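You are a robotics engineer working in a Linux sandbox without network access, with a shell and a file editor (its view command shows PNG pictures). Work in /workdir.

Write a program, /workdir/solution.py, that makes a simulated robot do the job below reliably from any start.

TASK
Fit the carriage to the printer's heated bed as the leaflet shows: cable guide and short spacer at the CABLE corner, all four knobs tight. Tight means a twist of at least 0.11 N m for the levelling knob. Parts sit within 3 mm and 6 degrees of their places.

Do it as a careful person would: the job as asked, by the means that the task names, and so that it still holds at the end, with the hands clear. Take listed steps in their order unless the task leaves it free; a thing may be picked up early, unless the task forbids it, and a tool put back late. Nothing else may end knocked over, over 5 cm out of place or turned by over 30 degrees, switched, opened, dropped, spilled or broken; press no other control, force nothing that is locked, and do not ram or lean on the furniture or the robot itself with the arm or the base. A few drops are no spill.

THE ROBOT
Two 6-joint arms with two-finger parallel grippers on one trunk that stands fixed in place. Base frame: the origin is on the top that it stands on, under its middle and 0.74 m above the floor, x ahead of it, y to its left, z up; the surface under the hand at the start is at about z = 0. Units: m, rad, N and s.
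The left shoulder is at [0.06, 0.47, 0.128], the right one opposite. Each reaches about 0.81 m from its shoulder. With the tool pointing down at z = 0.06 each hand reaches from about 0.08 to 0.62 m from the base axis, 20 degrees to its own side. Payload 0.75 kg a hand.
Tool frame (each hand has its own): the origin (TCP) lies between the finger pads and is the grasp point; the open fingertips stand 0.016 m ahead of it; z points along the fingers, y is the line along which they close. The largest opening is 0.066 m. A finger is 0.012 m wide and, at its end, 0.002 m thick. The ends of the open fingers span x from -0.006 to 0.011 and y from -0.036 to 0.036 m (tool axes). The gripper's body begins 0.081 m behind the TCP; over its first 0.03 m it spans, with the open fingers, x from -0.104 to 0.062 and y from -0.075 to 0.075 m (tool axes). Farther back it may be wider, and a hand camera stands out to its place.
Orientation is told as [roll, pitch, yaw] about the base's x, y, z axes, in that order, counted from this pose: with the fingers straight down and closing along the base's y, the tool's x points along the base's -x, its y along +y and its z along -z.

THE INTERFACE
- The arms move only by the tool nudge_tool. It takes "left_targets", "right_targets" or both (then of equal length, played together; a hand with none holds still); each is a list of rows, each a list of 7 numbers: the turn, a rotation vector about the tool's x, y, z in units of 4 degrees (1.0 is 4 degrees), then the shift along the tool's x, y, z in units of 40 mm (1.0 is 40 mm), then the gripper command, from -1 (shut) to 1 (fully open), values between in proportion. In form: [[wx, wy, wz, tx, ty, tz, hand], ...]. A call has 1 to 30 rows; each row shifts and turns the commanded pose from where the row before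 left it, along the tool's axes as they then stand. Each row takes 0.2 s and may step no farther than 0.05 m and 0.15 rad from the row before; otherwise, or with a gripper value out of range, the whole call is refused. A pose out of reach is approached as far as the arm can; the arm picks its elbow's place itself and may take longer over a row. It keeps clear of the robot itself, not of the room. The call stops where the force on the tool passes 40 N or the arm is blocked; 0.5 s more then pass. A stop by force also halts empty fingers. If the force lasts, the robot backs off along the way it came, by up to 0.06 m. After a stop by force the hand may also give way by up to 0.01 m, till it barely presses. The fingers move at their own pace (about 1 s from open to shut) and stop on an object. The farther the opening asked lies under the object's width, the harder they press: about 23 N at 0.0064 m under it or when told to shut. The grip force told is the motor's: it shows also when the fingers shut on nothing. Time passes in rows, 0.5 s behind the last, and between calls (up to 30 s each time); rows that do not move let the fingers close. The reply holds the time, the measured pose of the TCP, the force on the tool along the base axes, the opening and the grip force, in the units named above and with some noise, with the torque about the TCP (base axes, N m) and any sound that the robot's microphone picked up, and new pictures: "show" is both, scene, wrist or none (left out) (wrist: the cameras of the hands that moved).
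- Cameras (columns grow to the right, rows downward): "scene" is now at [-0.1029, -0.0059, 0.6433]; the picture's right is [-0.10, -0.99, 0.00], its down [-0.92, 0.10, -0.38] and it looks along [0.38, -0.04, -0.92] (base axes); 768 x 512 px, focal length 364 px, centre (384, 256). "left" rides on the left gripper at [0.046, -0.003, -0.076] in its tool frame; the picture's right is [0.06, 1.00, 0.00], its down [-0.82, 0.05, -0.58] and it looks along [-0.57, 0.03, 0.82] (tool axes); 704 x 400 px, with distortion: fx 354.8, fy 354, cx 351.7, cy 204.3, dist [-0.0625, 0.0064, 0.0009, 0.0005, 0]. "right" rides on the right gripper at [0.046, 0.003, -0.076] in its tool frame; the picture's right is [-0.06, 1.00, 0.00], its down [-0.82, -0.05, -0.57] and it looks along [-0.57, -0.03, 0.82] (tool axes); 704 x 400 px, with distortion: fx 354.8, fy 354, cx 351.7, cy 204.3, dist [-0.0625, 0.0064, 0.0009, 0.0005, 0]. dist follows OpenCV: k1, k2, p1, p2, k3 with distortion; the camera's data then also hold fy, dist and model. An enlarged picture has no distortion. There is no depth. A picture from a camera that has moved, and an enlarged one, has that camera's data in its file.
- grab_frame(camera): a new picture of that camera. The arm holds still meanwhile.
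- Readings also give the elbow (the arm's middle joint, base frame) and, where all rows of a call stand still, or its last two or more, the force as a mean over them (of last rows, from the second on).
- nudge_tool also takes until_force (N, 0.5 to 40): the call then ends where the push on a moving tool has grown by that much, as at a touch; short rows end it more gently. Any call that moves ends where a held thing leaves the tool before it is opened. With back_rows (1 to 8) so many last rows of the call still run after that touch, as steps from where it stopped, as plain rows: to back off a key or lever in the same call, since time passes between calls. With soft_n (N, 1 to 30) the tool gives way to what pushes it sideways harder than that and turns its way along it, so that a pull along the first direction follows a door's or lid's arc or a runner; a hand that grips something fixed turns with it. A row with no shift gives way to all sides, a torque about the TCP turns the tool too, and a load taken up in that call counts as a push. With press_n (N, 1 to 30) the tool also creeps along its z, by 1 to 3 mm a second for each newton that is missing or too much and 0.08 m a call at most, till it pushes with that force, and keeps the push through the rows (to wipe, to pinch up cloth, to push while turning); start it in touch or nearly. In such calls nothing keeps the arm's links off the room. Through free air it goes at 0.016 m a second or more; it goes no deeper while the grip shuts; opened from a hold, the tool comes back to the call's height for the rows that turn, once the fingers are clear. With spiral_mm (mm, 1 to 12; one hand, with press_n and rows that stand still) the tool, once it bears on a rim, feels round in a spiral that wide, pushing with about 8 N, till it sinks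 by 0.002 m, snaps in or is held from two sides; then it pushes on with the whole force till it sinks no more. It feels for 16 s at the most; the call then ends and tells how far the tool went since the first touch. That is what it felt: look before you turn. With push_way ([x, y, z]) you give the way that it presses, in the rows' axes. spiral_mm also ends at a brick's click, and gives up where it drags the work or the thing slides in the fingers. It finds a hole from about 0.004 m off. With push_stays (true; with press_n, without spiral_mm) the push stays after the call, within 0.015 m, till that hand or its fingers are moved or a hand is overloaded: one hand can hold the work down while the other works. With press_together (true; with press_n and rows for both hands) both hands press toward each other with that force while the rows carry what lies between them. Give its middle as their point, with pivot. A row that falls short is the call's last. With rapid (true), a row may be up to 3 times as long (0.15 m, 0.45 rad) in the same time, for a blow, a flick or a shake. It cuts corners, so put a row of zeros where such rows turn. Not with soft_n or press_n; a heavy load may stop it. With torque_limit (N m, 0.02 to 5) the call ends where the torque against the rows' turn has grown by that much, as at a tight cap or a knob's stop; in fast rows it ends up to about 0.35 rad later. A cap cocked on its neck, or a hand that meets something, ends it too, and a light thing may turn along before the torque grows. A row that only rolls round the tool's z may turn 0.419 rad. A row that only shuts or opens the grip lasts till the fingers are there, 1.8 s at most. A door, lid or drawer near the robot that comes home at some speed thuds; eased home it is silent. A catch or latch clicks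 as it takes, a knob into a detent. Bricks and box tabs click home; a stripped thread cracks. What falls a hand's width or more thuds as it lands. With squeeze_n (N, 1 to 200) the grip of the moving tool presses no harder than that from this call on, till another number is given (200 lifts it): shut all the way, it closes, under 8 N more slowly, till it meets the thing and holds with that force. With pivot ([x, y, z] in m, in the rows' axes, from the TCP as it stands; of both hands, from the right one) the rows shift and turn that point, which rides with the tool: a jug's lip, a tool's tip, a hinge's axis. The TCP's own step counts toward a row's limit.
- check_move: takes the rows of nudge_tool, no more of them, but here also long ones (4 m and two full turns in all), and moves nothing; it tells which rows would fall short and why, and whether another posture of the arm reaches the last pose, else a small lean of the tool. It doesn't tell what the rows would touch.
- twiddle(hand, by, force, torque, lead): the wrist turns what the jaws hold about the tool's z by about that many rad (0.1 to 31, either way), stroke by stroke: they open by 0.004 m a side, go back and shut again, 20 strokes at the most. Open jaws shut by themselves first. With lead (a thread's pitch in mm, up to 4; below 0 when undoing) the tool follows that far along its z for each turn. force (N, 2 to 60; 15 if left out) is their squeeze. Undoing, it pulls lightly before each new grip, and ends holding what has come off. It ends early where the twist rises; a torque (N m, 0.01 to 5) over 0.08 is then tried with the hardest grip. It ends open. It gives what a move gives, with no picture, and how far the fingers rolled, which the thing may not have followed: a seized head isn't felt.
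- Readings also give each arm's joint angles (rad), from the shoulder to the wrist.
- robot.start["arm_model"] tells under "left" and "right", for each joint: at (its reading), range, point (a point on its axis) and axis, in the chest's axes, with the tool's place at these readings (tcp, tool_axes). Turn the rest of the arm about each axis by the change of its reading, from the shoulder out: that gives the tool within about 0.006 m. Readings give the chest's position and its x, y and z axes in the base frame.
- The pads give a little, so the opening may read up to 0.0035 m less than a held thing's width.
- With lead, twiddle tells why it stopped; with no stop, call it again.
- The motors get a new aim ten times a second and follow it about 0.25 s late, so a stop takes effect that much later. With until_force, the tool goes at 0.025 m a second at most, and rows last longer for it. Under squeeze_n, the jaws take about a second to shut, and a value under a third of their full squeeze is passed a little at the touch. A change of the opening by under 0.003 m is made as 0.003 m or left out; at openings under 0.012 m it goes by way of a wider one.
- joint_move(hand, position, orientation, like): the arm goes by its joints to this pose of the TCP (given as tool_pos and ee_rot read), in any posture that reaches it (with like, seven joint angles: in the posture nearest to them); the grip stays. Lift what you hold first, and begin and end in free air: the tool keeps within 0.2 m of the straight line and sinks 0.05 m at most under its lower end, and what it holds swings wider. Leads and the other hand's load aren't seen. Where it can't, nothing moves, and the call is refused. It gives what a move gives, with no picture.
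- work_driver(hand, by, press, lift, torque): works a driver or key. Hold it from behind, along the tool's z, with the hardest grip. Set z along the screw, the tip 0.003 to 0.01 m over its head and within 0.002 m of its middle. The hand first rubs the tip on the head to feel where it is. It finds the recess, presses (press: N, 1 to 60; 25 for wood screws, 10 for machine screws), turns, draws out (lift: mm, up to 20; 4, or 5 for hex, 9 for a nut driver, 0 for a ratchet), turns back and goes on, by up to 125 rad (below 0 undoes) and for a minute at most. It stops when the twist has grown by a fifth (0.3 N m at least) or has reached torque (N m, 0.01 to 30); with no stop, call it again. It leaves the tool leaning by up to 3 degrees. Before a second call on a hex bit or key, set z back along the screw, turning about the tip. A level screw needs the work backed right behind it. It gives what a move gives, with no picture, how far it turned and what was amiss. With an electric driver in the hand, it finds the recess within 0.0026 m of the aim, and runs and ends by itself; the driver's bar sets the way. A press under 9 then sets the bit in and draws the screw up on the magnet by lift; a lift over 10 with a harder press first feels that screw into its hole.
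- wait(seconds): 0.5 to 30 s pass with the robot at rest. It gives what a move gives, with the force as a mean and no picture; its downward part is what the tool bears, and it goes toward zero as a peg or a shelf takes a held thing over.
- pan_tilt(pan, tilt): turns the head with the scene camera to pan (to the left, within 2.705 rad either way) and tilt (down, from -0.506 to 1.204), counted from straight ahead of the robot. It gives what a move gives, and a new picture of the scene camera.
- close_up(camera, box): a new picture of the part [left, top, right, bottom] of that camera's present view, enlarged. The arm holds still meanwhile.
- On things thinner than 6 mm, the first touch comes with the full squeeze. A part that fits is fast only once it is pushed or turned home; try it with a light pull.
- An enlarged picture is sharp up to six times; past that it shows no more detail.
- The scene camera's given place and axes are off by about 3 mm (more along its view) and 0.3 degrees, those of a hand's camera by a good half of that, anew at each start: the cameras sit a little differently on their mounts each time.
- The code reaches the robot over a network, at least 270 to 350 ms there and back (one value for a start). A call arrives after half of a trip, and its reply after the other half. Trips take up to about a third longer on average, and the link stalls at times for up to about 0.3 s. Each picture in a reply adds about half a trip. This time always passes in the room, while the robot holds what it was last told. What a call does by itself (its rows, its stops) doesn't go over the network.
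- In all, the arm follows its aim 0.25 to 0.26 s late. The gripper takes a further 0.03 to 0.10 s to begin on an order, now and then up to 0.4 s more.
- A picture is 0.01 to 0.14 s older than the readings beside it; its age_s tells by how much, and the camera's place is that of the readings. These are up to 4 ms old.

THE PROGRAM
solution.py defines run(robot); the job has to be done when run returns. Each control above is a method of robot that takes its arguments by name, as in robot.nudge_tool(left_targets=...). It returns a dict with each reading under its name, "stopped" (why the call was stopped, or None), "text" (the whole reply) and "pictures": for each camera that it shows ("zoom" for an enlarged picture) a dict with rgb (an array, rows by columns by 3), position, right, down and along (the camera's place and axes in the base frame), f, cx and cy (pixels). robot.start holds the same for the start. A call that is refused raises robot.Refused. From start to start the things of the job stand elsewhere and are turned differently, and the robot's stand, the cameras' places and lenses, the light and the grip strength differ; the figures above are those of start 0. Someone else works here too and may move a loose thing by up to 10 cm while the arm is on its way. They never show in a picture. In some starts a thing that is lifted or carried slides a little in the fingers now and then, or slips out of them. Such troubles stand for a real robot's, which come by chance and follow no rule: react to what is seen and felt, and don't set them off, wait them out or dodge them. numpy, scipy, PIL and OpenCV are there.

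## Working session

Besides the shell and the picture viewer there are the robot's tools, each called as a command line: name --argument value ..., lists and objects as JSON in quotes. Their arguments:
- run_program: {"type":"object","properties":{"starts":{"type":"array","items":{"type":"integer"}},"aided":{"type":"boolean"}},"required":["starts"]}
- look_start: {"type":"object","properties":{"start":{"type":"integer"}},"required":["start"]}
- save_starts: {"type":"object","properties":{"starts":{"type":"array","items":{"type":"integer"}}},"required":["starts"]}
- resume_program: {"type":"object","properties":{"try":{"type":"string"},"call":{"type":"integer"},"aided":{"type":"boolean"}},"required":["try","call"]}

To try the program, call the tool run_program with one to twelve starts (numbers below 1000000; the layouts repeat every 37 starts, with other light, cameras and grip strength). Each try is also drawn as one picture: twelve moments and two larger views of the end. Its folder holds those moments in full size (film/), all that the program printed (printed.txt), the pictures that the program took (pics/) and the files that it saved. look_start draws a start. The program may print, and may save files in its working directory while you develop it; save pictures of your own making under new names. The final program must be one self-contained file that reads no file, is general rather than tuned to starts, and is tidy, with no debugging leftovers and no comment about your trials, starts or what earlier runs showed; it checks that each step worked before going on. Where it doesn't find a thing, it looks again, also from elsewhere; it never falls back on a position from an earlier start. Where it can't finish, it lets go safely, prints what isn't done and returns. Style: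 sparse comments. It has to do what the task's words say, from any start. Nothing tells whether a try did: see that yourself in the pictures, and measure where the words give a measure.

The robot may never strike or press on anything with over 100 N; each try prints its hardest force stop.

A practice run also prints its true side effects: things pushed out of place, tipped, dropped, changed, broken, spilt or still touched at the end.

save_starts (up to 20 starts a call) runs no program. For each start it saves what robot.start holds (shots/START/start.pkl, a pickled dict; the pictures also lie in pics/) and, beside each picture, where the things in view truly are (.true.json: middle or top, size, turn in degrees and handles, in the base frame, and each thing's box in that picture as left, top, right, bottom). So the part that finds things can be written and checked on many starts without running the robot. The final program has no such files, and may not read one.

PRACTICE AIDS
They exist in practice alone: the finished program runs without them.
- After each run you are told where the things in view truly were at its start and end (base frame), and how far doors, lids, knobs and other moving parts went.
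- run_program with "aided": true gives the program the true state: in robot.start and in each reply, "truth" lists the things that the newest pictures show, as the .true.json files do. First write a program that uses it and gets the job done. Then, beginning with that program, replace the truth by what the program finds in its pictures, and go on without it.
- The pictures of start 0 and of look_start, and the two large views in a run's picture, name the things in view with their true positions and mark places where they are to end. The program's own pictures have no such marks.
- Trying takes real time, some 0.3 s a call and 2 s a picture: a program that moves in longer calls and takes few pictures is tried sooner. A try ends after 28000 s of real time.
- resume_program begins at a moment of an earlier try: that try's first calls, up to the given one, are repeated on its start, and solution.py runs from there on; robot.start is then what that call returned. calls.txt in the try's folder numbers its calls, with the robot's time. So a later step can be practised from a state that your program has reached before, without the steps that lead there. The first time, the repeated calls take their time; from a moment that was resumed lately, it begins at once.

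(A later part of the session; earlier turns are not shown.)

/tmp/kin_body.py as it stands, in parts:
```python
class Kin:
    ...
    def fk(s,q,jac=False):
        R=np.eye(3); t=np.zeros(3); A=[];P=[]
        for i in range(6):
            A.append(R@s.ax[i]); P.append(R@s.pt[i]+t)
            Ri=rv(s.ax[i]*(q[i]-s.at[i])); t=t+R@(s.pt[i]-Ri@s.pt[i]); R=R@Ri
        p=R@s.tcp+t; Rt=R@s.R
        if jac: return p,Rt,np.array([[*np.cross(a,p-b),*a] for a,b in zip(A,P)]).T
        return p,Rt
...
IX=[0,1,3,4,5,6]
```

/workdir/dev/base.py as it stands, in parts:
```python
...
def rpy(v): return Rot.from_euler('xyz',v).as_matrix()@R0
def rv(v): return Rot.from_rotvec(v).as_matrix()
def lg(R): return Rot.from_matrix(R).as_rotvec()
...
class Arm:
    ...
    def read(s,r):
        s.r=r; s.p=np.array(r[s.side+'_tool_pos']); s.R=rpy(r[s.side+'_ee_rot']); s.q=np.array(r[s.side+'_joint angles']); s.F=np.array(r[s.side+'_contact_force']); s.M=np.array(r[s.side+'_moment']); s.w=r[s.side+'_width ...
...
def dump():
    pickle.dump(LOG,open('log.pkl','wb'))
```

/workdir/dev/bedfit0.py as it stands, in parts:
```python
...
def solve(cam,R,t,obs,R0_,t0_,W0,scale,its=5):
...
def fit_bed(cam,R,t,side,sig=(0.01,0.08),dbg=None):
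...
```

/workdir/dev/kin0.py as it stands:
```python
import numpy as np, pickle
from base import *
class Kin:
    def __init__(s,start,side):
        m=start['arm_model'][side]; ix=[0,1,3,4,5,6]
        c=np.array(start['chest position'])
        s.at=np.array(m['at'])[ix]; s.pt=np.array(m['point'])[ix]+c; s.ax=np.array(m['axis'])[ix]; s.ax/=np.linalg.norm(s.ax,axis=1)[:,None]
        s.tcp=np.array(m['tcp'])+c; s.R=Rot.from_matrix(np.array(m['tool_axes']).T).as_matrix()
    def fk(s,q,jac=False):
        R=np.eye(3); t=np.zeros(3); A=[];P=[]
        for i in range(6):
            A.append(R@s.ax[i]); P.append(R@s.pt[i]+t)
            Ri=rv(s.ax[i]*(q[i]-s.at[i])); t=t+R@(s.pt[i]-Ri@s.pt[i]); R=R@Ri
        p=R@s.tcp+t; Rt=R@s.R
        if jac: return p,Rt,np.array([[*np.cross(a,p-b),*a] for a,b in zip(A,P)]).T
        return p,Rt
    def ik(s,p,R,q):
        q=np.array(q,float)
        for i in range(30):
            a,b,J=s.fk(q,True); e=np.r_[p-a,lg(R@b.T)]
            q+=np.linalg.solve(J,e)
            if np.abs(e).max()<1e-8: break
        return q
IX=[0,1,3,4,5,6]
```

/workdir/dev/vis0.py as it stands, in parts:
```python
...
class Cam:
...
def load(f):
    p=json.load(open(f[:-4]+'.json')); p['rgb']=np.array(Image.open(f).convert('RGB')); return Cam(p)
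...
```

View /tmp/m1.png

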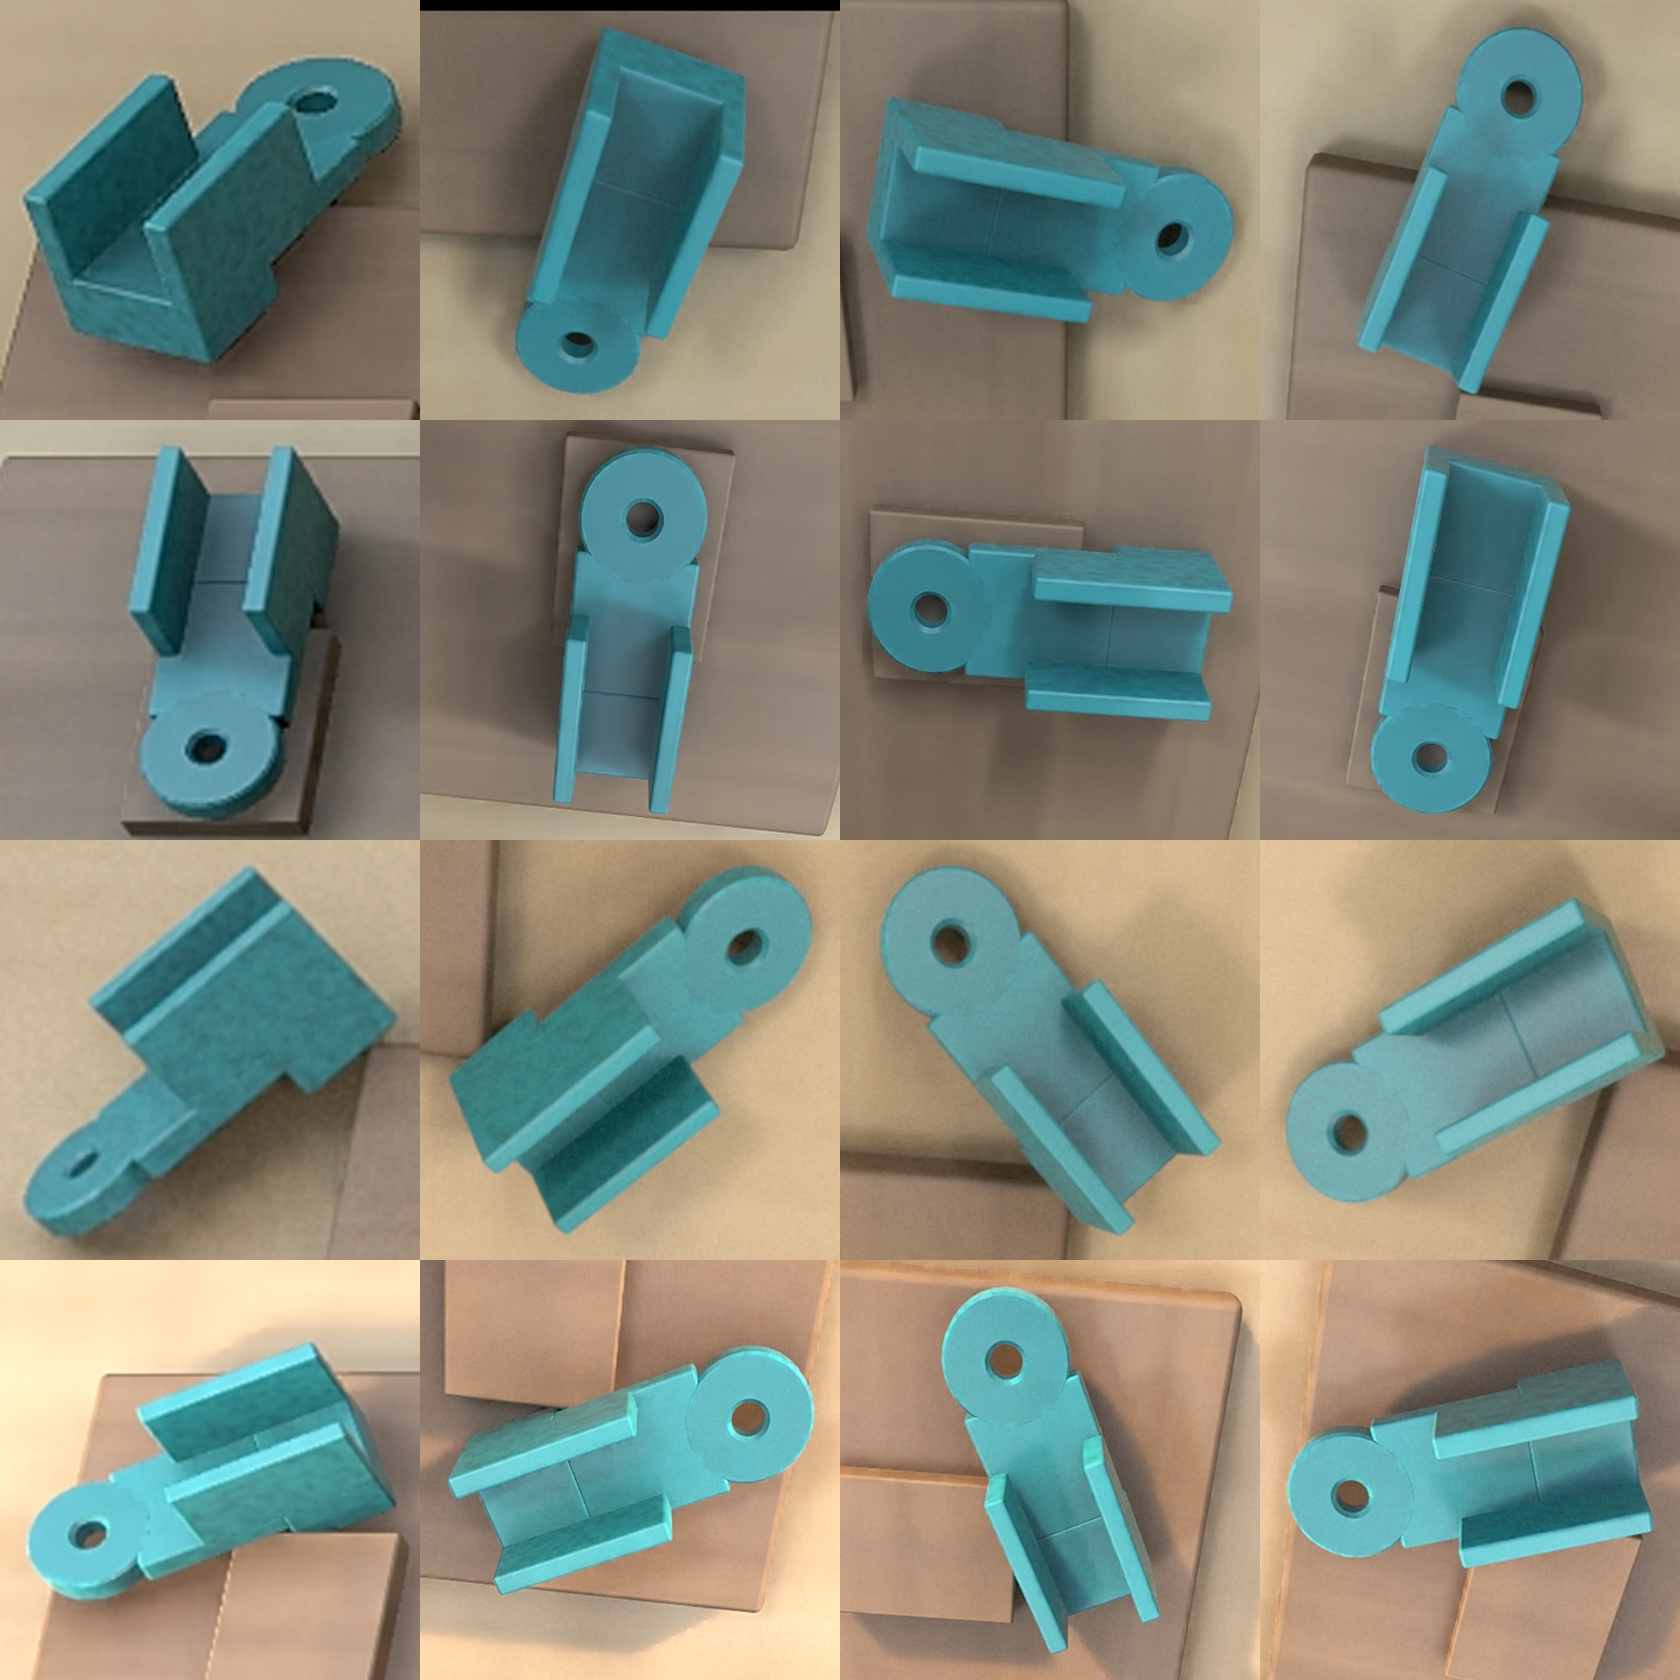

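```bash
mkdir -p /workdir/src; cd /workdir; cat > /tmp/f.py <<'E'
import sys; sys.path.insert(0,'/workdir/dev')
from vis0 import *
L=pickle.load(open('/workdir/runs/006_start0/log.pkl','rb'))
for t in L:
    if t[0] in('cable guide','zcable guide'):
        for k,p in t[4]['pictures'].items(): print(k,{a:b for a,b in p.items() if a!='rgb'})
        print([k for k in t[4].keys()])
        if t[0][0]=='z': print(t[4]['text']); break
st=L[0][4]
print({a:b for a,b in st['pictures']['right'].items() if a!='rgb'})
print(st['text'][:1500])
# fingertip corners over the starts
ims=[]
for s in range(20):
    st=pickle.load(open(f'/workdir/shots/{s}/start.pkl','rb'))
    for side in('left','right'):
        c=Cam(st['pictures'][side]); R=rpy(st[side+'_ee_rot']); p=np.array(st[side+'_tool_pos'])
        if s<6: print(s,side,(c.o-p)@R*1e3,np.degrees(lg(R.T@c.R)),c.f,c.c,c.k[:2],st[side+'_width'])
E
python3 /tmp/f.py
```

```text
left {'position': array([0.2783, 0.3655, 0.1568]), 'right': array([-0.0624,  0.9981, -0.0032]), 'down': array([0.8085, 0.0523, 0.5862]), 'along': array([ 0.5852,  0.0341, -0.8102]), 'f': 354.8, 'cx': 351.7, 'cy': 204.3, 'fy': 354.0, 'dist': array([-0.0625,  0.0064,  0.0009,  0.0005,  0.    ]), 'model': 'radial', 'age_s': 0.022}
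['stopped', 'text', 'time_s', 'left_tool_pos', 'left_ee_rot', 'left_contact_force', 'left_moment', 'left_width', 'left_grip_force', 'left_joint angles', 'left_elbow', 'right_tool_pos', 'right_ee_rot', 'right_contact_force', 'right_moment', 'right_width', 'right_grip_force', 'right_joint angles', 'right_elbow', "left joints allow a turn about the tool's z of", 'chest position', 'chest axes', 'head pan, tilt', 'truth', 'pictures']
zoom {'position': array([0.2782, 0.3656, 0.1562]), 'right': array([-0.0623,  0.9981, -0.0029]), 'down': array([0.8085, 0.0522, 0.5861]), 'along': array([ 0.5851,  0.0341, -0.8103]), 'f': 792.4, 'cx': 351.5, 'cy': 439.8, 'age_s': 0.029}
['stopped', 'text', '2.23 times; it has an f, cx and cy of its own', 'truth', 'pictures']
2.23 times; it has an f, cx and cy of its own
{'position': array([ 0.3502, -0.4679,  0.2814]), 'right': array([0.0646, 0.998 , 0.0016]), 'down': array([ 0.8216, -0.054 ,  0.5676]), 'along': array([ 0.5665, -0.0354, -0.8233]), 'f': 354.8, 'cx': 351.7, 'cy': 204.3, 'fy': 354.0, 'dist': array([-0.0625,  0.0064,  0.0009,  0.0005,  0.    ]), 'model': 'radial', 'age_s': 0.024}
time_s: 0.0
left_tool_pos: [0.3883, 0.4307, 0.2545]
left_ee_rot: [0.0, 0.01, 0.0]
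left_contact_force: [0.0, -0.2, 0.3]
left_moment: [0.0, 0.0, -0.02]
left_width: 0.0659
left_grip_force: 0.0
left_joint angles: [0.119, -0.087, 0.0, 1.583, 0.002, 1.656, 0.119]
left_elbow: [0.0931, 0.466, 0.432]
right_tool_pos: [0.3958, -0.4705, 0.205]
right_ee_rot: [0.002, 0.009, -0.005]
right_contact_force: [0.7, 0.6, 0.2]
right_moment: [0.04, 0.02, 0.0]
right_width: 0.0659
right_grip_force: 0.2
right_joint angles: [-0.002, -0.068, 0.0, 1.728, 0.002, 1.492, 0.002]
right_elbow: [0.0991, -0.4702, 0.4311]
chest position: [0.0, 0.0, 0.1282]
chest axes: [[1.0, 0.0, 0.0], [0.0, 1.0, 0.0], [0.0, 0.0, 1.0]]
head pan, tilt: [-0.103, 1.18]
0 left [ 46.8647  -3.8    -76.2352] [-28.103  -26.466   83.6058] [354.8 354. ] [351.7 204.3] [-0.0625  0.0064] 0.0659
0 right [ 46.2982   2.5239 -75.9815] [-26.8807 -28.5241  90.1962] [354.8 354. ] [351.7 204.3] [-0.0625  0.0064] 0.0659
1 left [ 45.5814  -2.5191 -76.1866] [-27.9559 -26.3749  83.641 ] [354.8 354. ] [351.7 204.3] [-0.0625  0.0064] 0.0659
1 right [ 45.9822   3.3432 -76.2827] [-26.7552 -28.4378  90.2925] [354.8 354. ] [351.7 204.3] [-0.0625  0.0064] 0.0659
2 left [ 45.7337  -3.2195 -76.0988] [-28.0037 -26.5809  83.5453] [354.8 354. ] [351.7 204.3] [-0.0625  0.0064] 0.066
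2 right [ 45.8288   2.8195 -76.528 ] [-26.8296 -28.6808  90.1472] [354.8 354. ] [351.7 204.3] [-0.0625  0.0064] 0.066
3 left [ 45.8819  -3.7186 -76.2911] [-28.1172 -26.4926  83.627 ] [354.8 354. ] [351.7 204.3] [-0.0625  0.0064] 0.066
3 right [ 45.9267   2.8239 -76.2274] [-26.9409 -28.5372  90.2852] [354.8 354. ] [351.7 204.3] [-0.0625  0.0064] 0.066
4 left [ 45.9351  -3.3133 -76.3132] [-28.0755 -26.5372  83.6172] [354.8 354. ] [351.7 204.3] [-0.0625  0.0064] 0.066
4 right [ 46.1809   2.8391 -76.1022] [-26.8701 -28.5307  90.1494] [354.8 354. ] [351.7 204.3] [-0.0625  0.0064] 0.066
5 left [ 47.6302  -2.5651 -76.3765] [-28.1032 -26.3309  83.6331] [354.8 354. ] [351.7 204.3] [-0.0625  0.0064] 0.066
5 right [ 46.8731   2.7811 -76.0054] [-26.7783 -28.4579  90.1938] [354.8 354. ] [351.7 204.3] [-0.0625  0.0064] 0.066
```

```bash
cd /workdir; cat > /tmp/f.py <<'E'
import sys; sys.path.insert(0,'/workdir/dev')
from bedfit0 import *
for s in (0,1,2,7):
    L=pickle.load(open(f'/workdir/runs/006_start{s}/log.pkl','rb'))
    st=L[0][4]; K=Kin(st,'left'); M=[];D=[];E=[]
    for t in L:
        r=t[4]
        if 'left' in r.get('pictures',{}) and 'left_tool_pos' in r:
            c=Cam(r['pictures']['left']); R=rpy(r['left_ee_rot']); p=np.array(r['left_tool_pos'])
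            M.append(np.r_[(c.o-p)@R*1e3,np.degrees(lg(R.T@c.R))])
            a,b=K.fk(np.array(r['left_joint angles'])[IX]); D.append(np.r_[(a-p)*1e3,np.degrees(lg(b@R.T))]); E.append(np.r_[(c.o-a)@b*1e3,np.degrees(lg(b.T@c.R))])
    M=np.array(M);D=np.array(D);E=np.array(E)
    print(s,'mount',M.mean(0),M.std(0),'first',M[0]);print('  fk-read',D.mean(0),D.std(0)); print('  mount by fk',E.mean(0),E.std(0))
# read vs vision in the C series
for s in (0,1,7):
    L=pickle.load(open(f'/workdir/runs/006_start{s}/log.pkl','rb'))
    b=[o for t in L if t[0]=='scene' for o in t[4]['truth'] if o['name']=='heated bed'][0]
    Rb=rv([0,0,np.radians(b['yaw'])]); tb=np.r_[b['centre'][:2],0]; out=[]
    for t in L:
        if t[0]=='C':
            c=Cam(t[4]['pictures']['left']); R,tt,obs,r,H=fit_bed(c,c.R.T@Rb,c.R.T@(tb-c.o),'left')
            Rw=c.R@R; tw=c.R@tt+c.o
            p=np.array(t[4]['left_tool_pos'])
            if not out: loc=Rw.T@(p-tw)
            out.append(np.r_[(Rw@loc+tw)*1e3,np.degrees(lg(Rw@Rb.T))]); Rb_=Rw
            if len(out)==1: Rb,tb=Rw,tw; out[0][3:]=0
    out=np.array(out); print(s,'sd of a bed point in read frame',out.std(0))
E
python3 /tmp/f.py
```

```text
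0 mount [ 46.1759  -3.4913 -76.2811 -28.1366 -26.4369  83.6012] [0.3141 0.3    0.1579 0.0293 0.0469 0.0284] first [ 46.8647  -3.8    -76.2352 -28.103  -26.466   83.6058]
  fk-read [-0.0622  0.0333  0.0833  0.0138 -0.0214 -0.0113] [0.2793 0.2369 0.3551 0.0523 0.0582 0.0738]
  mount by fk [ 46.1405  -3.4628 -76.2054 -28.1127 -26.4485  83.5834] [0.355  0.3572 0.2888 0.0442 0.0647 0.0611]
1 mount [ 46.1587  -2.2333 -76.2745 -27.9567 -26.4636  83.633 ] [0.3365 0.3123 0.1176 0.0607 0.051  0.041 ] first [ 45.5814  -2.5191 -76.1866 -27.9559 -26.3749  83.641 ]
  fk-read [-0.14   -0.0737 -0.074   0.0022  0.014   0.0103] [0.3464 0.2615 0.35   0.0564 0.0594 0.0567]
  mount by fk [ 46.1748  -2.1209 -76.3481 -27.9613 -26.4589  83.646 ] [0.4312 0.4487 0.3066 0.0711 0.0659 0.0512]
2 mount [ 45.5574  -2.4063 -76.3739 -28.1443 -26.5979  83.5671] [0.4442 0.3772 0.1554 0.0796 0.0826 0.0358] first [ 45.7337  -3.2195 -76.0988 -28.0037 -26.5809  83.5453]
  fk-read [ 0.0625  0.0761 -0.0141  0.0073  0.0196  0.0057] [0.2341 0.1675 0.3075 0.0635 0.0518 0.0535]
  mount by fk [ 45.5638  -2.4921 -76.3772 -28.1594 -26.6069  83.5717] [0.4407 0.3587 0.2602 0.0634 0.1062 0.0526]
7 mount [ 47.2039  -3.0489 -76.3682 -28.0571 -26.4809  83.6001] [0.4114 0.3084 0.1537 0.0327 0.0415 0.0389] first [ 47.335   -2.4712 -76.2783 -28.0163 -26.4111  83.6156]
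  fk-read [-0.0532  0.0449  0.2545 -0.0374  0.0197  0.0174] [0.2871 0.2075 0.2432 0.0623 0.0471 0.0528]
  mount by fk [ 47.1741  -3.0609 -76.1251 -28.0714 -26.4463  83.631 ] [0.3567 0.3417 0.2487 0.0374 0.0625 0.0486]
0 sd of a bed point in read frame [0.3534 0.2186 0.1638 0.0202 0.027  0.0169]
1 sd of a bed point in read frame [0.1658 0.1108 0.1412 0.0584 0.0204 0.0146]
7 sd of a bed point in read frame [0.2735 0.132  0.1326 0.0201 0.0588 0.0152]
```

```bash
cd /workdir; cat > /tmp/f.py <<'E'
import sys; sys.path.insert(0,'/workdir/dev')
from vis0 import *
rows=[]
for side in('left','right'):
    tl=[]
    for s in (0,1,2,8,7,11):
        L=pickle.load(open(f'/workdir/runs/006_start{s}/log.pkl','rb'))
        im=np.array([t for t in L if t[0]=='park' and t[1]==side][0][4]['pictures'][side]['rgb'])
        a=cv2.resize(np.hstack([im[105:185,200:260],im[105:185,440:500]]),None,fx=2.6,fy=2.6,interpolation=cv2.INTER_CUBIC)
        for k in range(0,80,10): a[int(k*2.6),::4]=(255,0,0)
        for k in range(0,120,10): a[::4,int(k*2.6)]=(255,0,0)
        tl.append(a)
    rows+= [np.hstack(tl[:3]),np.hstack(tl[3:])]
Image.fromarray(np.vstack(rows)).save('/tmp/m1.png')
E
python3 /tmp/f.py
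```

```text
(no output)
```

View /tmp/m1.png

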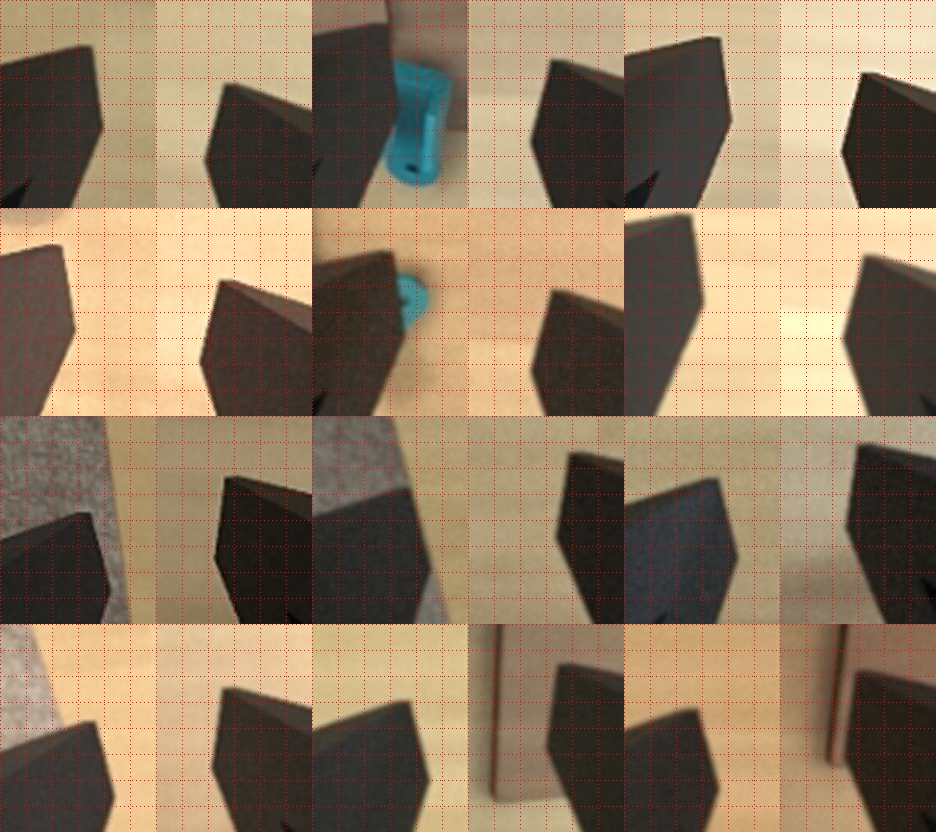

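```bash
cd /workdir; cat > src/a_geom.py <<'E'
"""Fits the cable guide, the spacers, the carriage and the levelling knobs to a printer's heated bed."""
import cv2
import numpy as np
from scipy.optimize import least_squares
from scipy.spatial.transform import Rotation

cv2.setNumThreads(1)
MM = 0.001
EX, EY, EZ = np.eye(3)
DOWN = np.diag([-1.0, 1.0, -1.0])


class Trouble(Exception):
    """A step could not be done."""


# ---------------------------------------------------------------- poses

def turn(vector):
    return Rotation.from_rotvec(vector).as_matrix()


def turn_of(matrix):
    return Rotation.from_matrix(matrix).as_rotvec()


def pose(place=(0, 0, 0), axes=None):
    T = np.eye(4)
    T[:3, 3] = place
    if axes is not None:
        T[:3, :3] = axes
    return T


def inv(T):
    return pose(-T[:3, 3] @ T[:3, :3], T[:3, :3].T)


def at(T, points):
    return np.asarray(points, float) @ T[:3, :3].T + T[:3, 3]


def nudged(T, twist):
    return T @ pose(twist[:3], turn(twist[3:]))


def twist_of(T):
    return np.r_[T[:3, 3], turn_of(T[:3, :3])]


def norm(v):
    return np.linalg.norm(v, axis=-1)


def unit(v):
    return v / (norm(v)[..., None] + 1e-12)


def angle(a, b):
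    return np.arctan2(norm(np.cross(a, b)), np.dot(a, b))


def swing(a, b):
    """The smallest turn that takes direction a to direction b."""
    return turn(unit(np.cross(a, b)) * angle(a, b))


def heading(T):
    return np.arctan2(T[1, 0], T[0, 0])


def wrap(a, period=2 * np.pi):
    return (a + period / 2) % period - period / 2

E
cat > src/b_shapes.py <<'E'

# ---------------------------------------------------------------- shapes (given in mm, origin under the bore)

def disc(radius, z0, z1, x=0, y=0):
    a = np.linspace(0, 2 * np.pi, 36, endpoint=False)
    return np.c_[x + radius * np.cos(a), y + radius * np.sin(a)], z0, z1


def box(x0, x1, y0, y1, z0, z1, yaw=0):
    return np.array([[x0, y0], [x1, y0], [x1, y1], [x0, y1]]) @ turn(EZ * yaw)[:2, :2].T, z0, z1


class Shape:
    """A union of upright convex prisms, with points along its edges and along circles drawn on it."""

    def __init__(self, prisms, circles=(), step=1.5):
        edges, planes, self.first, self.corners = [], [], [], []

        def edge(a, b, n1, n2, smooth=False):
            count = max(1, round(norm(b - a) / MM / step))
            edges.extend(np.r_[a + (b - a) * (k + 0.5) / count, unit(b - a), n1, n2, smooth] for k in range(count))

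        for outline, z0, z1 in prisms:
            low, high = (np.c_[outline, np.full(len(outline), z)] * MM for z in (z0, z1))
            normals = unit(np.cross(np.roll(low, -1, 0) - low, EZ))
            self.first.append(len(planes))
            self.corners.append(np.vstack([low, high]))
            planes += [np.r_[n, n @ p] for n, p in zip(normals, low)] + [np.r_[EZ, z1 * MM], np.r_[-EZ, -z0 * MM]]
            for i, n in enumerate(normals):
                j = (i + 1) % len(low)
                edge(high[i], high[j], n, EZ)
                edge(low[i], low[j], n, -EZ)
                edge(low[i], high[i], n, normals[i - 1], len(low) > 8)
        for x, y, z, radius in circles:
            for a in np.linspace(0, 2 * np.pi, 16 if radius < 5 else 48, endpoint=False):
                out = turn(EZ * a)
                edges.append(np.r_[np.array([x, y, z]) * MM + out[:, 0] * radius * MM, out[:, 1], EZ, EZ, 0])
        self.planes, edges = np.array(planes), np.array(edges)
        p, n1, n2 = edges[:, :3], edges[:, 6:9], edges[:, 9:12]
        seam = self.holds(p + (0.5 * n1 - 0.15 * n2) * MM) | self.holds(p + (0.5 * n2 - 0.15 * n1) * MM)
        self.edges = edges[~seam]
        self.hull = np.vstack(self.corners)
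        self.middle = (self.hull.min(0) + self.hull.max(0)) / 2
        self.radius = norm(self.hull - self.middle).max()

    def holds(self, points):
        depth = points @ self.planes[:, :3].T - self.planes[:, 3]
        return (np.maximum.reduceat(depth, self.first, 1) < 0).any(1)

    def seen_from(self, eye):
        """Visible edge points, their tangents and outward directions, and whether they lie on the outline."""
        p, t, n1, n2, smooth = np.split(self.edges, [3, 6, 9, 12], 1)
        f1, f2 = ((eye - p) * n1).sum(1) > 0, ((eye - p) * n2).sum(1) > 0
        keep = (f1 != f2) | (f1 & f2 & (smooth[:, 0] == 0))
        p, t, out = p[keep], t[keep], unit(n1 + n2)[keep]
        slope = (p + 0.4 * MM * out - eye) @ self.planes[:, :3].T + 1e-12
        reach = (self.planes[:, 3] - self.planes[:, :3] @ eye) / slope
        enter = np.maximum.reduceat(np.where(slope < 0, reach, -np.inf), self.first, 1)
        hit = enter < np.minimum.reduceat(np.where(slope > 0, reach, np.inf), self.first, 1)
        shown = ~(hit & (enter < 1)).any(1)
        return p[shown], t[shown], out[shown], ~hit.any(1)[shown]

E
cat > src/c_view.py <<'E'

# ---------------------------------------------------------------- pictures

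class View:
    """A picture with its camera; points are given in the camera's axes."""

    def __init__(self, picture):
        self.rgb = cv2.GaussianBlur(np.asarray(picture["rgb"], np.float32), (0, 0), 0.7)
        axes = np.array([picture["right"], picture["down"], picture["along"]]).T
        self.pose = pose(picture["position"], turn(turn_of(axes)))
        self.f = np.array([picture["f"], picture.get("fy", picture["f"])])
        self.c = np.array([picture["cx"], picture["cy"]]) - 0.5
        self.k = np.array(picture.get("dist", np.zeros(5)), float)
        self.size = np.array(self.rgb.shape[1::-1])
        self.free = np.zeros(self.rgb.shape[:2], np.uint8)
        self.free[2:-2, 2:-2] = 1
        self.layers = {}

    def layer(self, measure):
        if measure not in self.layers:
            self.layers[measure] = np.asarray(measure(*cv2.split(self.rgb)), np.float32)
        return self.layers[measure]

    def pixel(self, X):
        x = X[..., :2] / np.maximum(X[..., 2:], 0.005)
        r2 = np.minimum((x ** 2).sum(-1, keepdims=True), 2.5)
        a, b, k = x[..., :1], x[..., 1:], self.k
        skew = np.concatenate([2 * k[2] * a * b + k[3] * (r2 + 2 * a * a), k[2] * (r2 + 2 * b * b) + 2 * k[3] * a * b], -1)
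        return (x * (1 + k[0] * r2 + k[1] * r2 * r2) + skew) * self.f + self.c

    def ground(self, uv, z):
        """Where the rays through these pixels meet the level z, in the base frame."""
        uv = np.asarray(uv, float)
        X = np.concatenate([(uv - self.c) / self.f, np.ones_like(uv[..., :1])], -1)
        for _ in range(6):
            X[..., :2] += (uv - self.pixel(X)) / self.f
        ray = X @ self.pose[:3, :3].T
        return self.pose[:3, 3] + ray * (z - self.pose[2, 3]) / np.minimum(ray[..., 2:], -0.05)

    def cover(self, T, shape, margin=0):
        """The pixels that a shape at T takes up."""
        mask = np.zeros_like(self.free)
        for corners in shape.corners:
            uv = np.clip(self.pixel(at(T, corners)), -2e4, 2e4)
            cv2.fillConvexPoly(mask, cv2.convexHull(np.round(uv).astype(np.int32)), 1)
        return cv2.dilate(mask, np.ones((2 * margin + 1,) * 2, np.uint8)) > 0


def sample(image, uv):
    flat = uv.reshape(len(uv), -1, 2).astype(np.float32)
    found = cv2.remap(image, flat[..., 0], flat[..., 1], cv2.INTER_LINEAR, borderMode=cv2.BORDER_REPLICATE)
    return found.reshape(uv.shape[:-1] + image.shape[2:])


def ramp(value, low, high):
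    return np.clip((value - low) / (high - low), 0, 1)


def light(r, g, b):
    return np.log((r + g + b) / 3 + 15)


def colour(r, g, b):
    return np.dstack([r, g, b]) / 100


def cool(r, g, b):
    """1 on grey, blue or black things, 0 on wood."""
    return ramp((r - b) / (r + g + b + 60), 0.10, -0.015)


def teal(r, g, b):
    return ramp(((g + b) / 2 - r) / (r + g + b + 40), -0.04, 0.12)


def reddish(r, g, b):
    return ramp((r - g) / (r + g + 25), 0.12, 0.30)


# ---------------------------------------------------------------- fitting shapes to pictures

def across(view, T, points, tangents, outward):
    """Edge points that lie in the picture, with their pixels, outward normals and pixels per metre."""
    X = at(T, points)
    uv = view.pixel(X)
    along = unit(view.pixel(at(T, points + tangents * 1e-4)) - uv)
    normal = np.c_[along[:, 1], -along[:, 0]]
    scale = ((view.pixel(at(T, points + outward * 1e-4)) - uv) * normal).sum(1) * 1e4
    keep = (X[:, 2] > 0.03) & (norm(X[:, :2]) < 1.45 * X[:, 2]) & ((uv > 0) & (uv < view.size - 1)).all(1)
    keep[keep] = view.free[uv[keep, 1].astype(int), uv[keep, 0].astype(int)] > 0
    return points[keep], uv[keep], (normal * np.where(scale < 0, -1, 1)[:, None])[keep], abs(scale[keep])


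def profiles(view, image, uv, normal, offsets, spread):
    line = uv[:, None] + normal[:, None] * offsets[..., None]
    side = np.c_[-normal[:, 1], normal[:, 0]][:, None] * spread
    return sum(sample(image, line + k * side) for k in (-1, 0, 1)) / 3, sample(view.free, line)


def find_edges(view, T, edges, measure, reach, width, least, ridge=False):
    """Rows of (point, normal, pixel found, weight) for steps down, ridges or, in colour, any steps."""
    points, uv, normal, _ = across(view, T, *edges)
    if not len(points):
        return np.zeros((0, 8))
    step = max(0.5, width / 4)
    half, span = round(width / step), int(reach / step) + 1
    values, free = profiles(view, view.layer(measure), uv, normal, np.arange(-span - half, span + half + 1) * step, 1.5)
    x = np.linspace(-2.2, 2.2, 2 * half + 1)
    kernel = (1 - 2 * x * x) * np.exp(-x * x) if ridge else -x * np.exp(-x * x / 2)
    kernel -= kernel.mean()
    windows = np.lib.stride_tricks.sliding_window_view
    answer = windows(values, len(x), axis=1) @ (kernel / kernel[kernel > 0].sum())
    answer = (norm(answer) if answer.ndim == 3 else answer) * windows(free, len(x), axis=1).min(2)
    peak = (answer[:, 1:-1] >= answer[:, :-2]) & (answer[:, 1:-1] > answer[:, 2:])
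    i = (answer[:, 1:-1] * peak / (1 + (np.arange(1 - span, span) / span) ** 2)).argmax(1)
    left, top, right = (answer[np.arange(len(i)), i + k] for k in range(3))
    shift = (i + 1 - span + 0.5 * (left - right) / np.minimum(left - 2 * top + right, -1e-9)) * step
    good = (top >= np.maximum(left, right)) & (np.minimum(left, right) > 0) & (top > least)
    return np.c_[points, normal, uv + normal * np.where(good, shift, 0)[:, None], good * np.minimum(top / least / 2, 1)]


def misses(view, T, rows):
    return ((rows[:, 5:7] - view.pixel(at(T, rows[:, :3]))) * rows[:, 3:5]).sum(1)


def agreement(view, T, rows, pixels):
    """The share of the edge points that were found where the pose puts them."""
    return ((abs(misses(view, T, rows)) < pixels) & (rows[:, 7] > 0)).sum() / (len(rows) + 5)


def adjust(view, T, rows, noise, guess, doubt, pivot):
    """Robust pose from edge rows, held toward a guess that may be off by doubt (m, rad) about the pivot."""
    stiff = np.diag(1 / np.repeat(doubt, 3) ** 2)
    about = pose(pivot)
    for _ in range(3):
        X = at(T, rows[:, :3])
        uv = view.pixel(X)
        slope = np.stack([((view.pixel(X + e * 1e-5) - uv) * rows[:, 3:5]).sum(1) * 1e5 for e in np.eye(3)], 1)
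        J = np.c_[slope, np.cross(X - pivot, slope)]
        miss = ((rows[:, 5:7] - uv) * rows[:, 3:5]).sum(1)
        weight = rows[:, 7] / (noise * (1 + (miss / noise) ** 2)) ** 2
        off = twist_of(inv(about) @ T @ inv(guess) @ about)
        change = np.linalg.solve(J.T @ (J * weight[:, None]) + stiff, J.T @ (weight * miss) - stiff @ off)
        T = nudged(about, change) @ inv(about) @ T
    return T


def fit_part(view, kind, guess, reach, doubt):
    """Pose of a part in the camera's axes, sought within reach (m) of the guess, and how well it agrees."""
    T, pivot = guess, at(guess, kind.shape.middle)
    scale = view.f[0] / pivot[2]
    reach = max(reach * scale, 3)
    finest = max(3, 0.5 * MM * scale)
    for span in [reach * 0.62 ** k for k in range(8) if reach * 0.62 ** k > finest] + [finest, finest]:
        *edges, outline = kind.shape.seen_from(inv(T)[:3, 3])
        coarse = span > 1.7 * finest
        rows = find_edges(view, T, [e[outline] for e in edges], kind.tint, span, max(3, span / 3), 0.2)
        if not coarse:
            rows[:, 7] *= 0.15
            fine = find_edges(view, T, edges, colour, span, 2.5, 0.05)
            rows = np.vstack([rows, fine])
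        T = adjust(view, T, rows, span / (2 if coarse else 3), guess, doubt, pivot)
    return T, agreement(view, T, fine, finest * 0.6)

E
cat > /tmp/g.py <<'E'
import sys,pickle
exec(''.join(open(f'/workdir/src/{n}.py').read() for n in('a_geom','b_shapes','c_view')))
from PIL import Image
np.set_printoptions(precision=3,suppress=True,linewidth=200)
class Kind:
    def __init__(s,shape,tint): s.shape=shape; s.tint=tint
def guide(p):
    r,t,w,y0,y1,y2,y3,zf,zt,wi,rh=p
    return Shape([disc(r,0,t),box(-w,w,y0,y2+1,0,t),box(-w,w,y2,y3,zf,t),box(-w,-wi,y1,y3,t-1,zt),box(wi,w,y1,y3,t-1,zt)],[(0,0,t,rh)])
P0=[9,4,8,6.5,14,26,40,-3,16,5.5,2.5]
def overlay(view,T,shape,size=420):
    p,t,o,ol=shape.seen_from(inv(T)[:3,3]); uv=view.pixel(at(T,p))
    c=(uv.min(0)+uv.max(0))/2; h=np.ptp(uv,axis=0).max()*1.2; k=size/h
    M=np.array([[k,0,size/2-c[0]*k],[0,k,size/2-c[1]*k]])
    im=cv2.warpAffine((255*(view.rgb/255)**.75).astype(np.uint8),M,(size,size),flags=cv2.INTER_CUBIC)
    for u,b in zip(uv@M[:,:2].T+M[:,2],ol): cv2.circle(im,tuple(np.round(u*8).astype(int)),9,(255,255,0) if b else (255,0,255),-1,cv2.LINE_AA,3)
    return im
def find_guide(v,K):
    m=v.layer(teal)>0.6; ys,xs=np.nonzero(m); c=v.ground(np.array([xs.mean(),ys.mean()]),0.015); best=[]
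    for yaw in np.arange(12)*np.pi/6:
        R=turn(EZ*yaw)@turn(EX*0.12); T=inv(v.pose)@pose(c-R@np.array([0,.02,.006]),R)
        T,s=fit_part(v,K,T,0.008,(0.01,0.3)); best.append((s,yaw,T))
    best.sort(key=lambda b:-b[0]); return best
if __name__=='__main__':
    import time
    K=Kind(guide(P0),teal); tiles=[]; keep=[]
    for s in (0,1,2,7,8,11):
        L=pickle.load(open(f'/workdir/runs/006_start{s}/log.pkl','rb'))
        g=[o for t in L if t[0]=='scene' for o in t[4]['truth'] if o['name']=='cable guide'][0]; print(s,g['yaw'],g['tilt'])
        for t in L:
            if t[0] in('zcable guide','zguide'):
                v=View(t[4]['pictures']['zoom']); t0=time.time(); b=find_guide(v,K); T=b[0][2]; W=v.pose@T
                print('  ',np.array([x[0] for x in b[:5]]),round(np.degrees(heading(W))),round(np.degrees(angle(W[:3,2],EZ))),round(time.time()-t0,2))
                tiles.append(overlay(v,T,K.shape)); keep.append((t[4]['pictures']['zoom'],T))
    pickle.dump(keep,open('/tmp/guides.pkl','wb'))
    Image.fromarray(np.vstack([np.hstack(tiles[i:i+4]) for i in (4,12,16)])).save('/tmp/m1.png')
E
cp /tmp/g.py dev/g1.py; python3 dev/g1.py
```

```text
0 154.0 16
   [0.732 0.732 0.476 0.402 0.38 ] 151 17 0.19
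   [0.56  0.303 0.3   0.283 0.281] 146 15 0.21
   [0.594 0.58  0.397 0.329 0.306] 147 14 0.2
   [0.587 0.583 0.407 0.394 0.263] 151 13 0.21
1 75.0 18
   [0.846 0.825 0.734 0.409 0.404] 78 19 0.17
   [0.576 0.571 0.533 0.366 0.304] 78 20 0.22
   [0.562 0.562 0.317 0.298 0.274] 72 20 0.23
   [0.571 0.526 0.417 0.402 0.327] 73 20 0.23
2 -90.0 0
   [0.525 0.512 0.436 0.4   0.399] 92 19 0.19
   [0.56  0.53  0.412 0.404 0.386] -94 7 0.25
   [0.621 0.616 0.505 0.34  0.323] -90 8 0.24
   [0.662 0.653 0.57  0.562 0.223] -92 15 0.24
7 -140.0 27
   [0.83  0.826 0.693 0.526 0.452] -140 24 0.18
   [0.581 0.569 0.367 0.325 0.296] -146 27 0.23
   [0.496 0.481 0.48  0.348 0.319] -133 7 0.22
   [0.514 0.405 0.343 0.343 0.325] -135 24 0.24
8 -154.0 0
   [0.803 0.787 0.664 0.457 0.439] -155 4 0.2
   [0.6   0.592 0.413 0.404 0.393] -158 5 0.22
   [0.632 0.479 0.429 0.372 0.312] -157 4 0.23
   [0.622 0.613 0.426 0.384 0.378] -156 7 0.22
11 -100.0 0
   [0.766 0.762 0.494 0.454 0.438] -99 7 0.18
   [0.494 0.446 0.382 0.296 0.245] -102 6 0.23
   [0.532 0.528 0.344 0.332 0.301] -100 6 0.23
   [0.548 0.473 0.46  0.392 0.227] -101 5 0.23
```

View /tmp/m1.png

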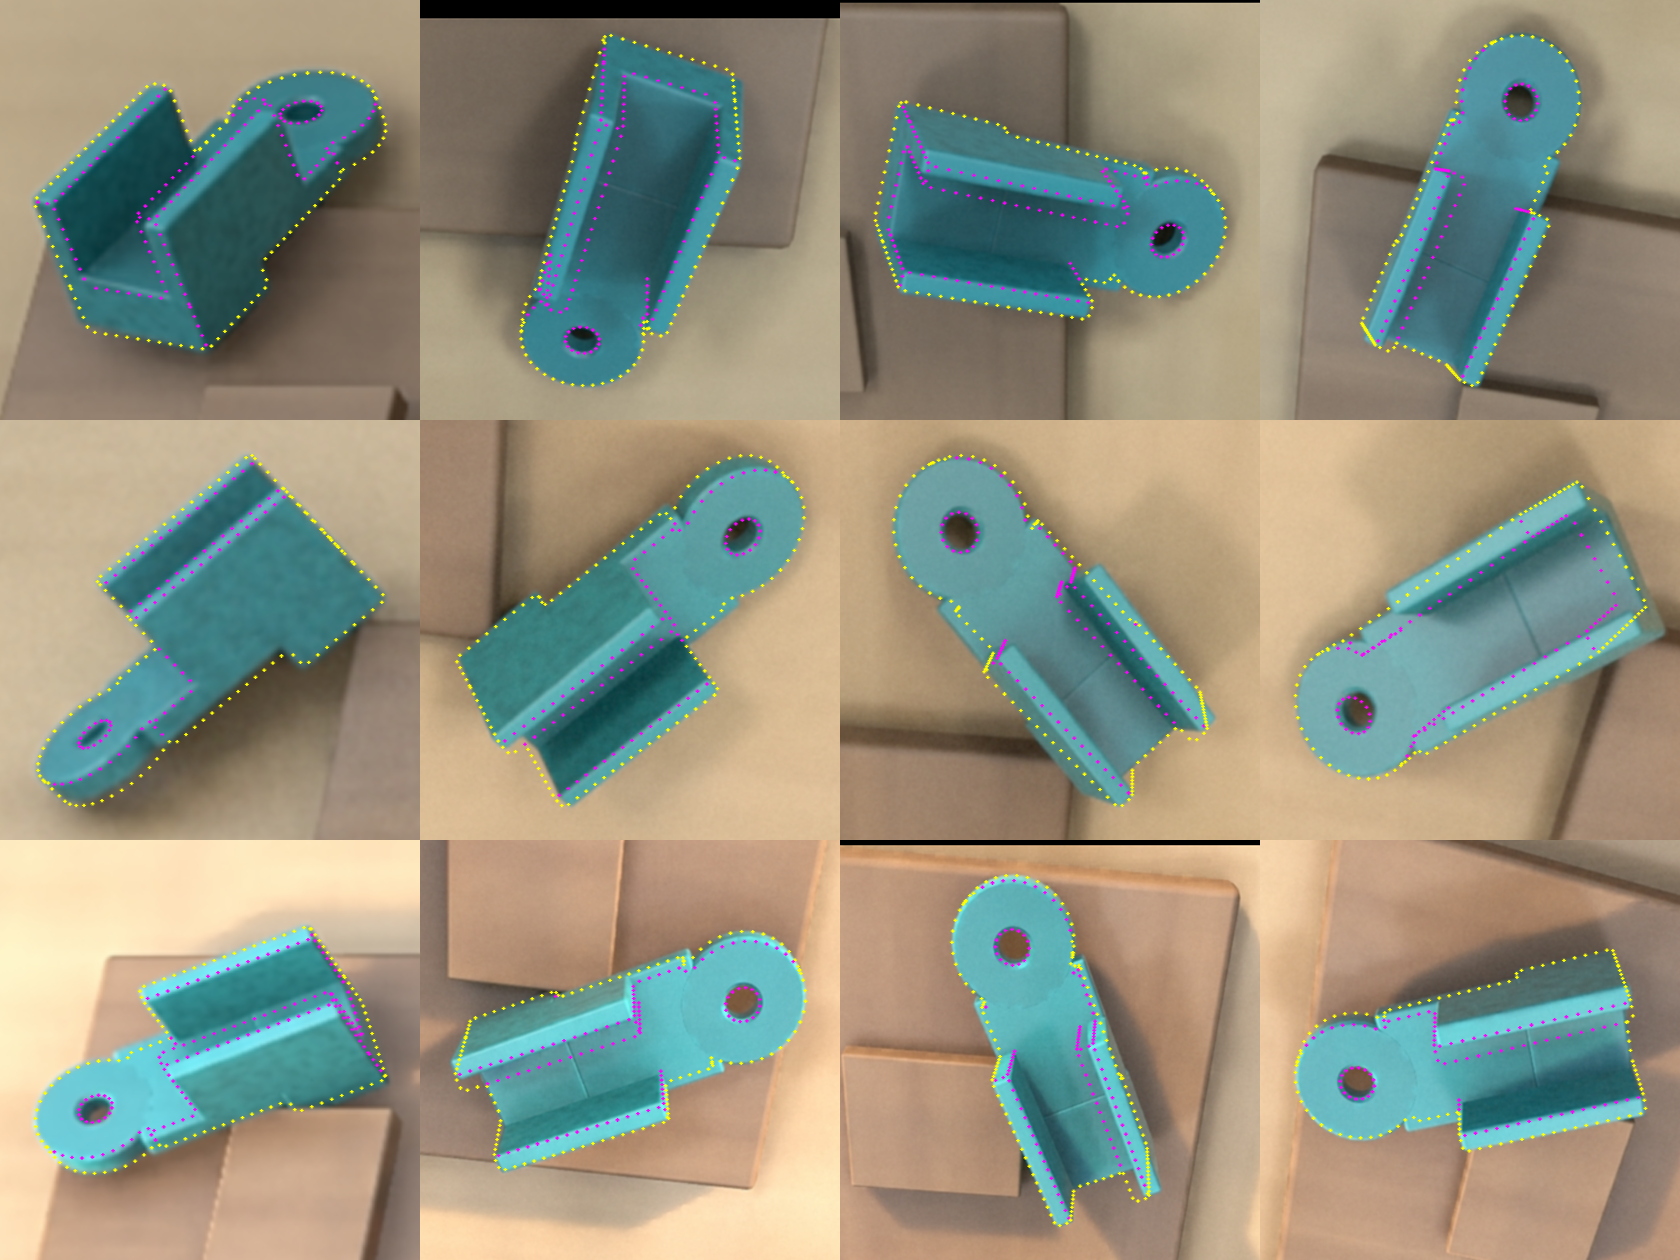

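```bash
cd /workdir; cat > dev/dims.py <<'E'
from g1 import *
def refine(make,p,tint,data,free,rounds=4,step0=0.6,doubt=(0.01,0.3)):
    p=np.array(p,float); views=[View(d[0]) for d in data]; Ts=[d[1] for d in data]
    def cost(p,reach=0.0005):
        K=Kind(make(p),tint); c=0; out=[]
        for v,T in zip(views,Ts):
            T,s=fit_part(v,K,T,reach,doubt); out.append(T); sc=v.f[0]/T[2,3]*MM
            *e,ol=K.shape.seen_from(inv(T)[:3,3]); rows=find_edges(v,T,e,colour,max(4,1.0*sc),2.5,0.05)
            m=misses(v,T,rows)/sc; c+=np.where(rows[:,7]>0,np.minimum(abs(m),0.6),0.6).mean()
        return c/len(views),out
    for r in range(rounds):
        c,Ts=cost(p,0.003); h=step0*0.6**r
        c=cost(p)[0]
        for i in free:
            for sg in(1,-1):
                moved=False
                while True:
                    q=p.copy(); q[i]+=sg*h; d=cost(q)[0]
                    if d<c: p,c,moved=q,d,True
                    else: break
                if moved: break
        print(r,round(c,4),p,flush=True)
    return p,views,cost(p,0.002)[1]
if __name__=='__main__':
    data=pickle.load(open('/tmp/guides.pkl','rb')); data=[d for i,d in enumerate(data) if i not in(8,14,15)]
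    p,views,Ts=refine(guide,[9,4,8.8,6.8,15,26,40,-3.6,15.4,6.2,2.4],teal,data,[1,2,3,4,5,6,7,8,9,10],5)
    sh=guide(p); tiles=[overlay(v,T,sh,330) for v,T in zip(views,Ts)]
    for v,T in zip(views,Ts):
        W=v.pose@T; print(round(np.degrees(heading(W))),round(np.degrees(angle(W[:3,2],EZ))),end=' | ')
    Image.fromarray(np.vstack([np.hstack(tiles[i:i+5]) for i in (0,5,10)])).save('/tmp/m1.png')
E
cd dev; time python3 dims.py
```

```text
0 0.1319 [ 9.   3.4  8.8  5.  14.4 26.  40.  -3.6 14.8  6.2  2.4]
1 0.1259 [ 9.    3.4   8.8   5.36 14.4  25.64 40.   -3.96 14.8   6.2   2.4 ]
2 0.1134 [ 9.     3.4    9.016  5.144 14.184 25.64  40.    -4.176 14.584  6.2    2.4  ]
3 0.107 [ 9.     3.4    8.886  5.144 14.314 25.77  40.    -4.176 14.584  6.2    2.27 ]
4 0.1049 [ 9.     3.322  8.886  5.144 14.236 25.692 39.922 -4.254 14.506  6.2    2.27 ]
154 16 | 149 12 | 149 13 | 149 12 | 75 18 | 76 19 | 76 19 | 76 19 | -92 2 | -92 2 | -92 2 | -140 26 | -142 23 | -155 1 | -157 2 | -157 2 | -157 2 | -100 1 | -102 1 | -102 1 | -102 1 | 
real	0m25.954s
user	0m25.927s
sys	0m0.188s
```

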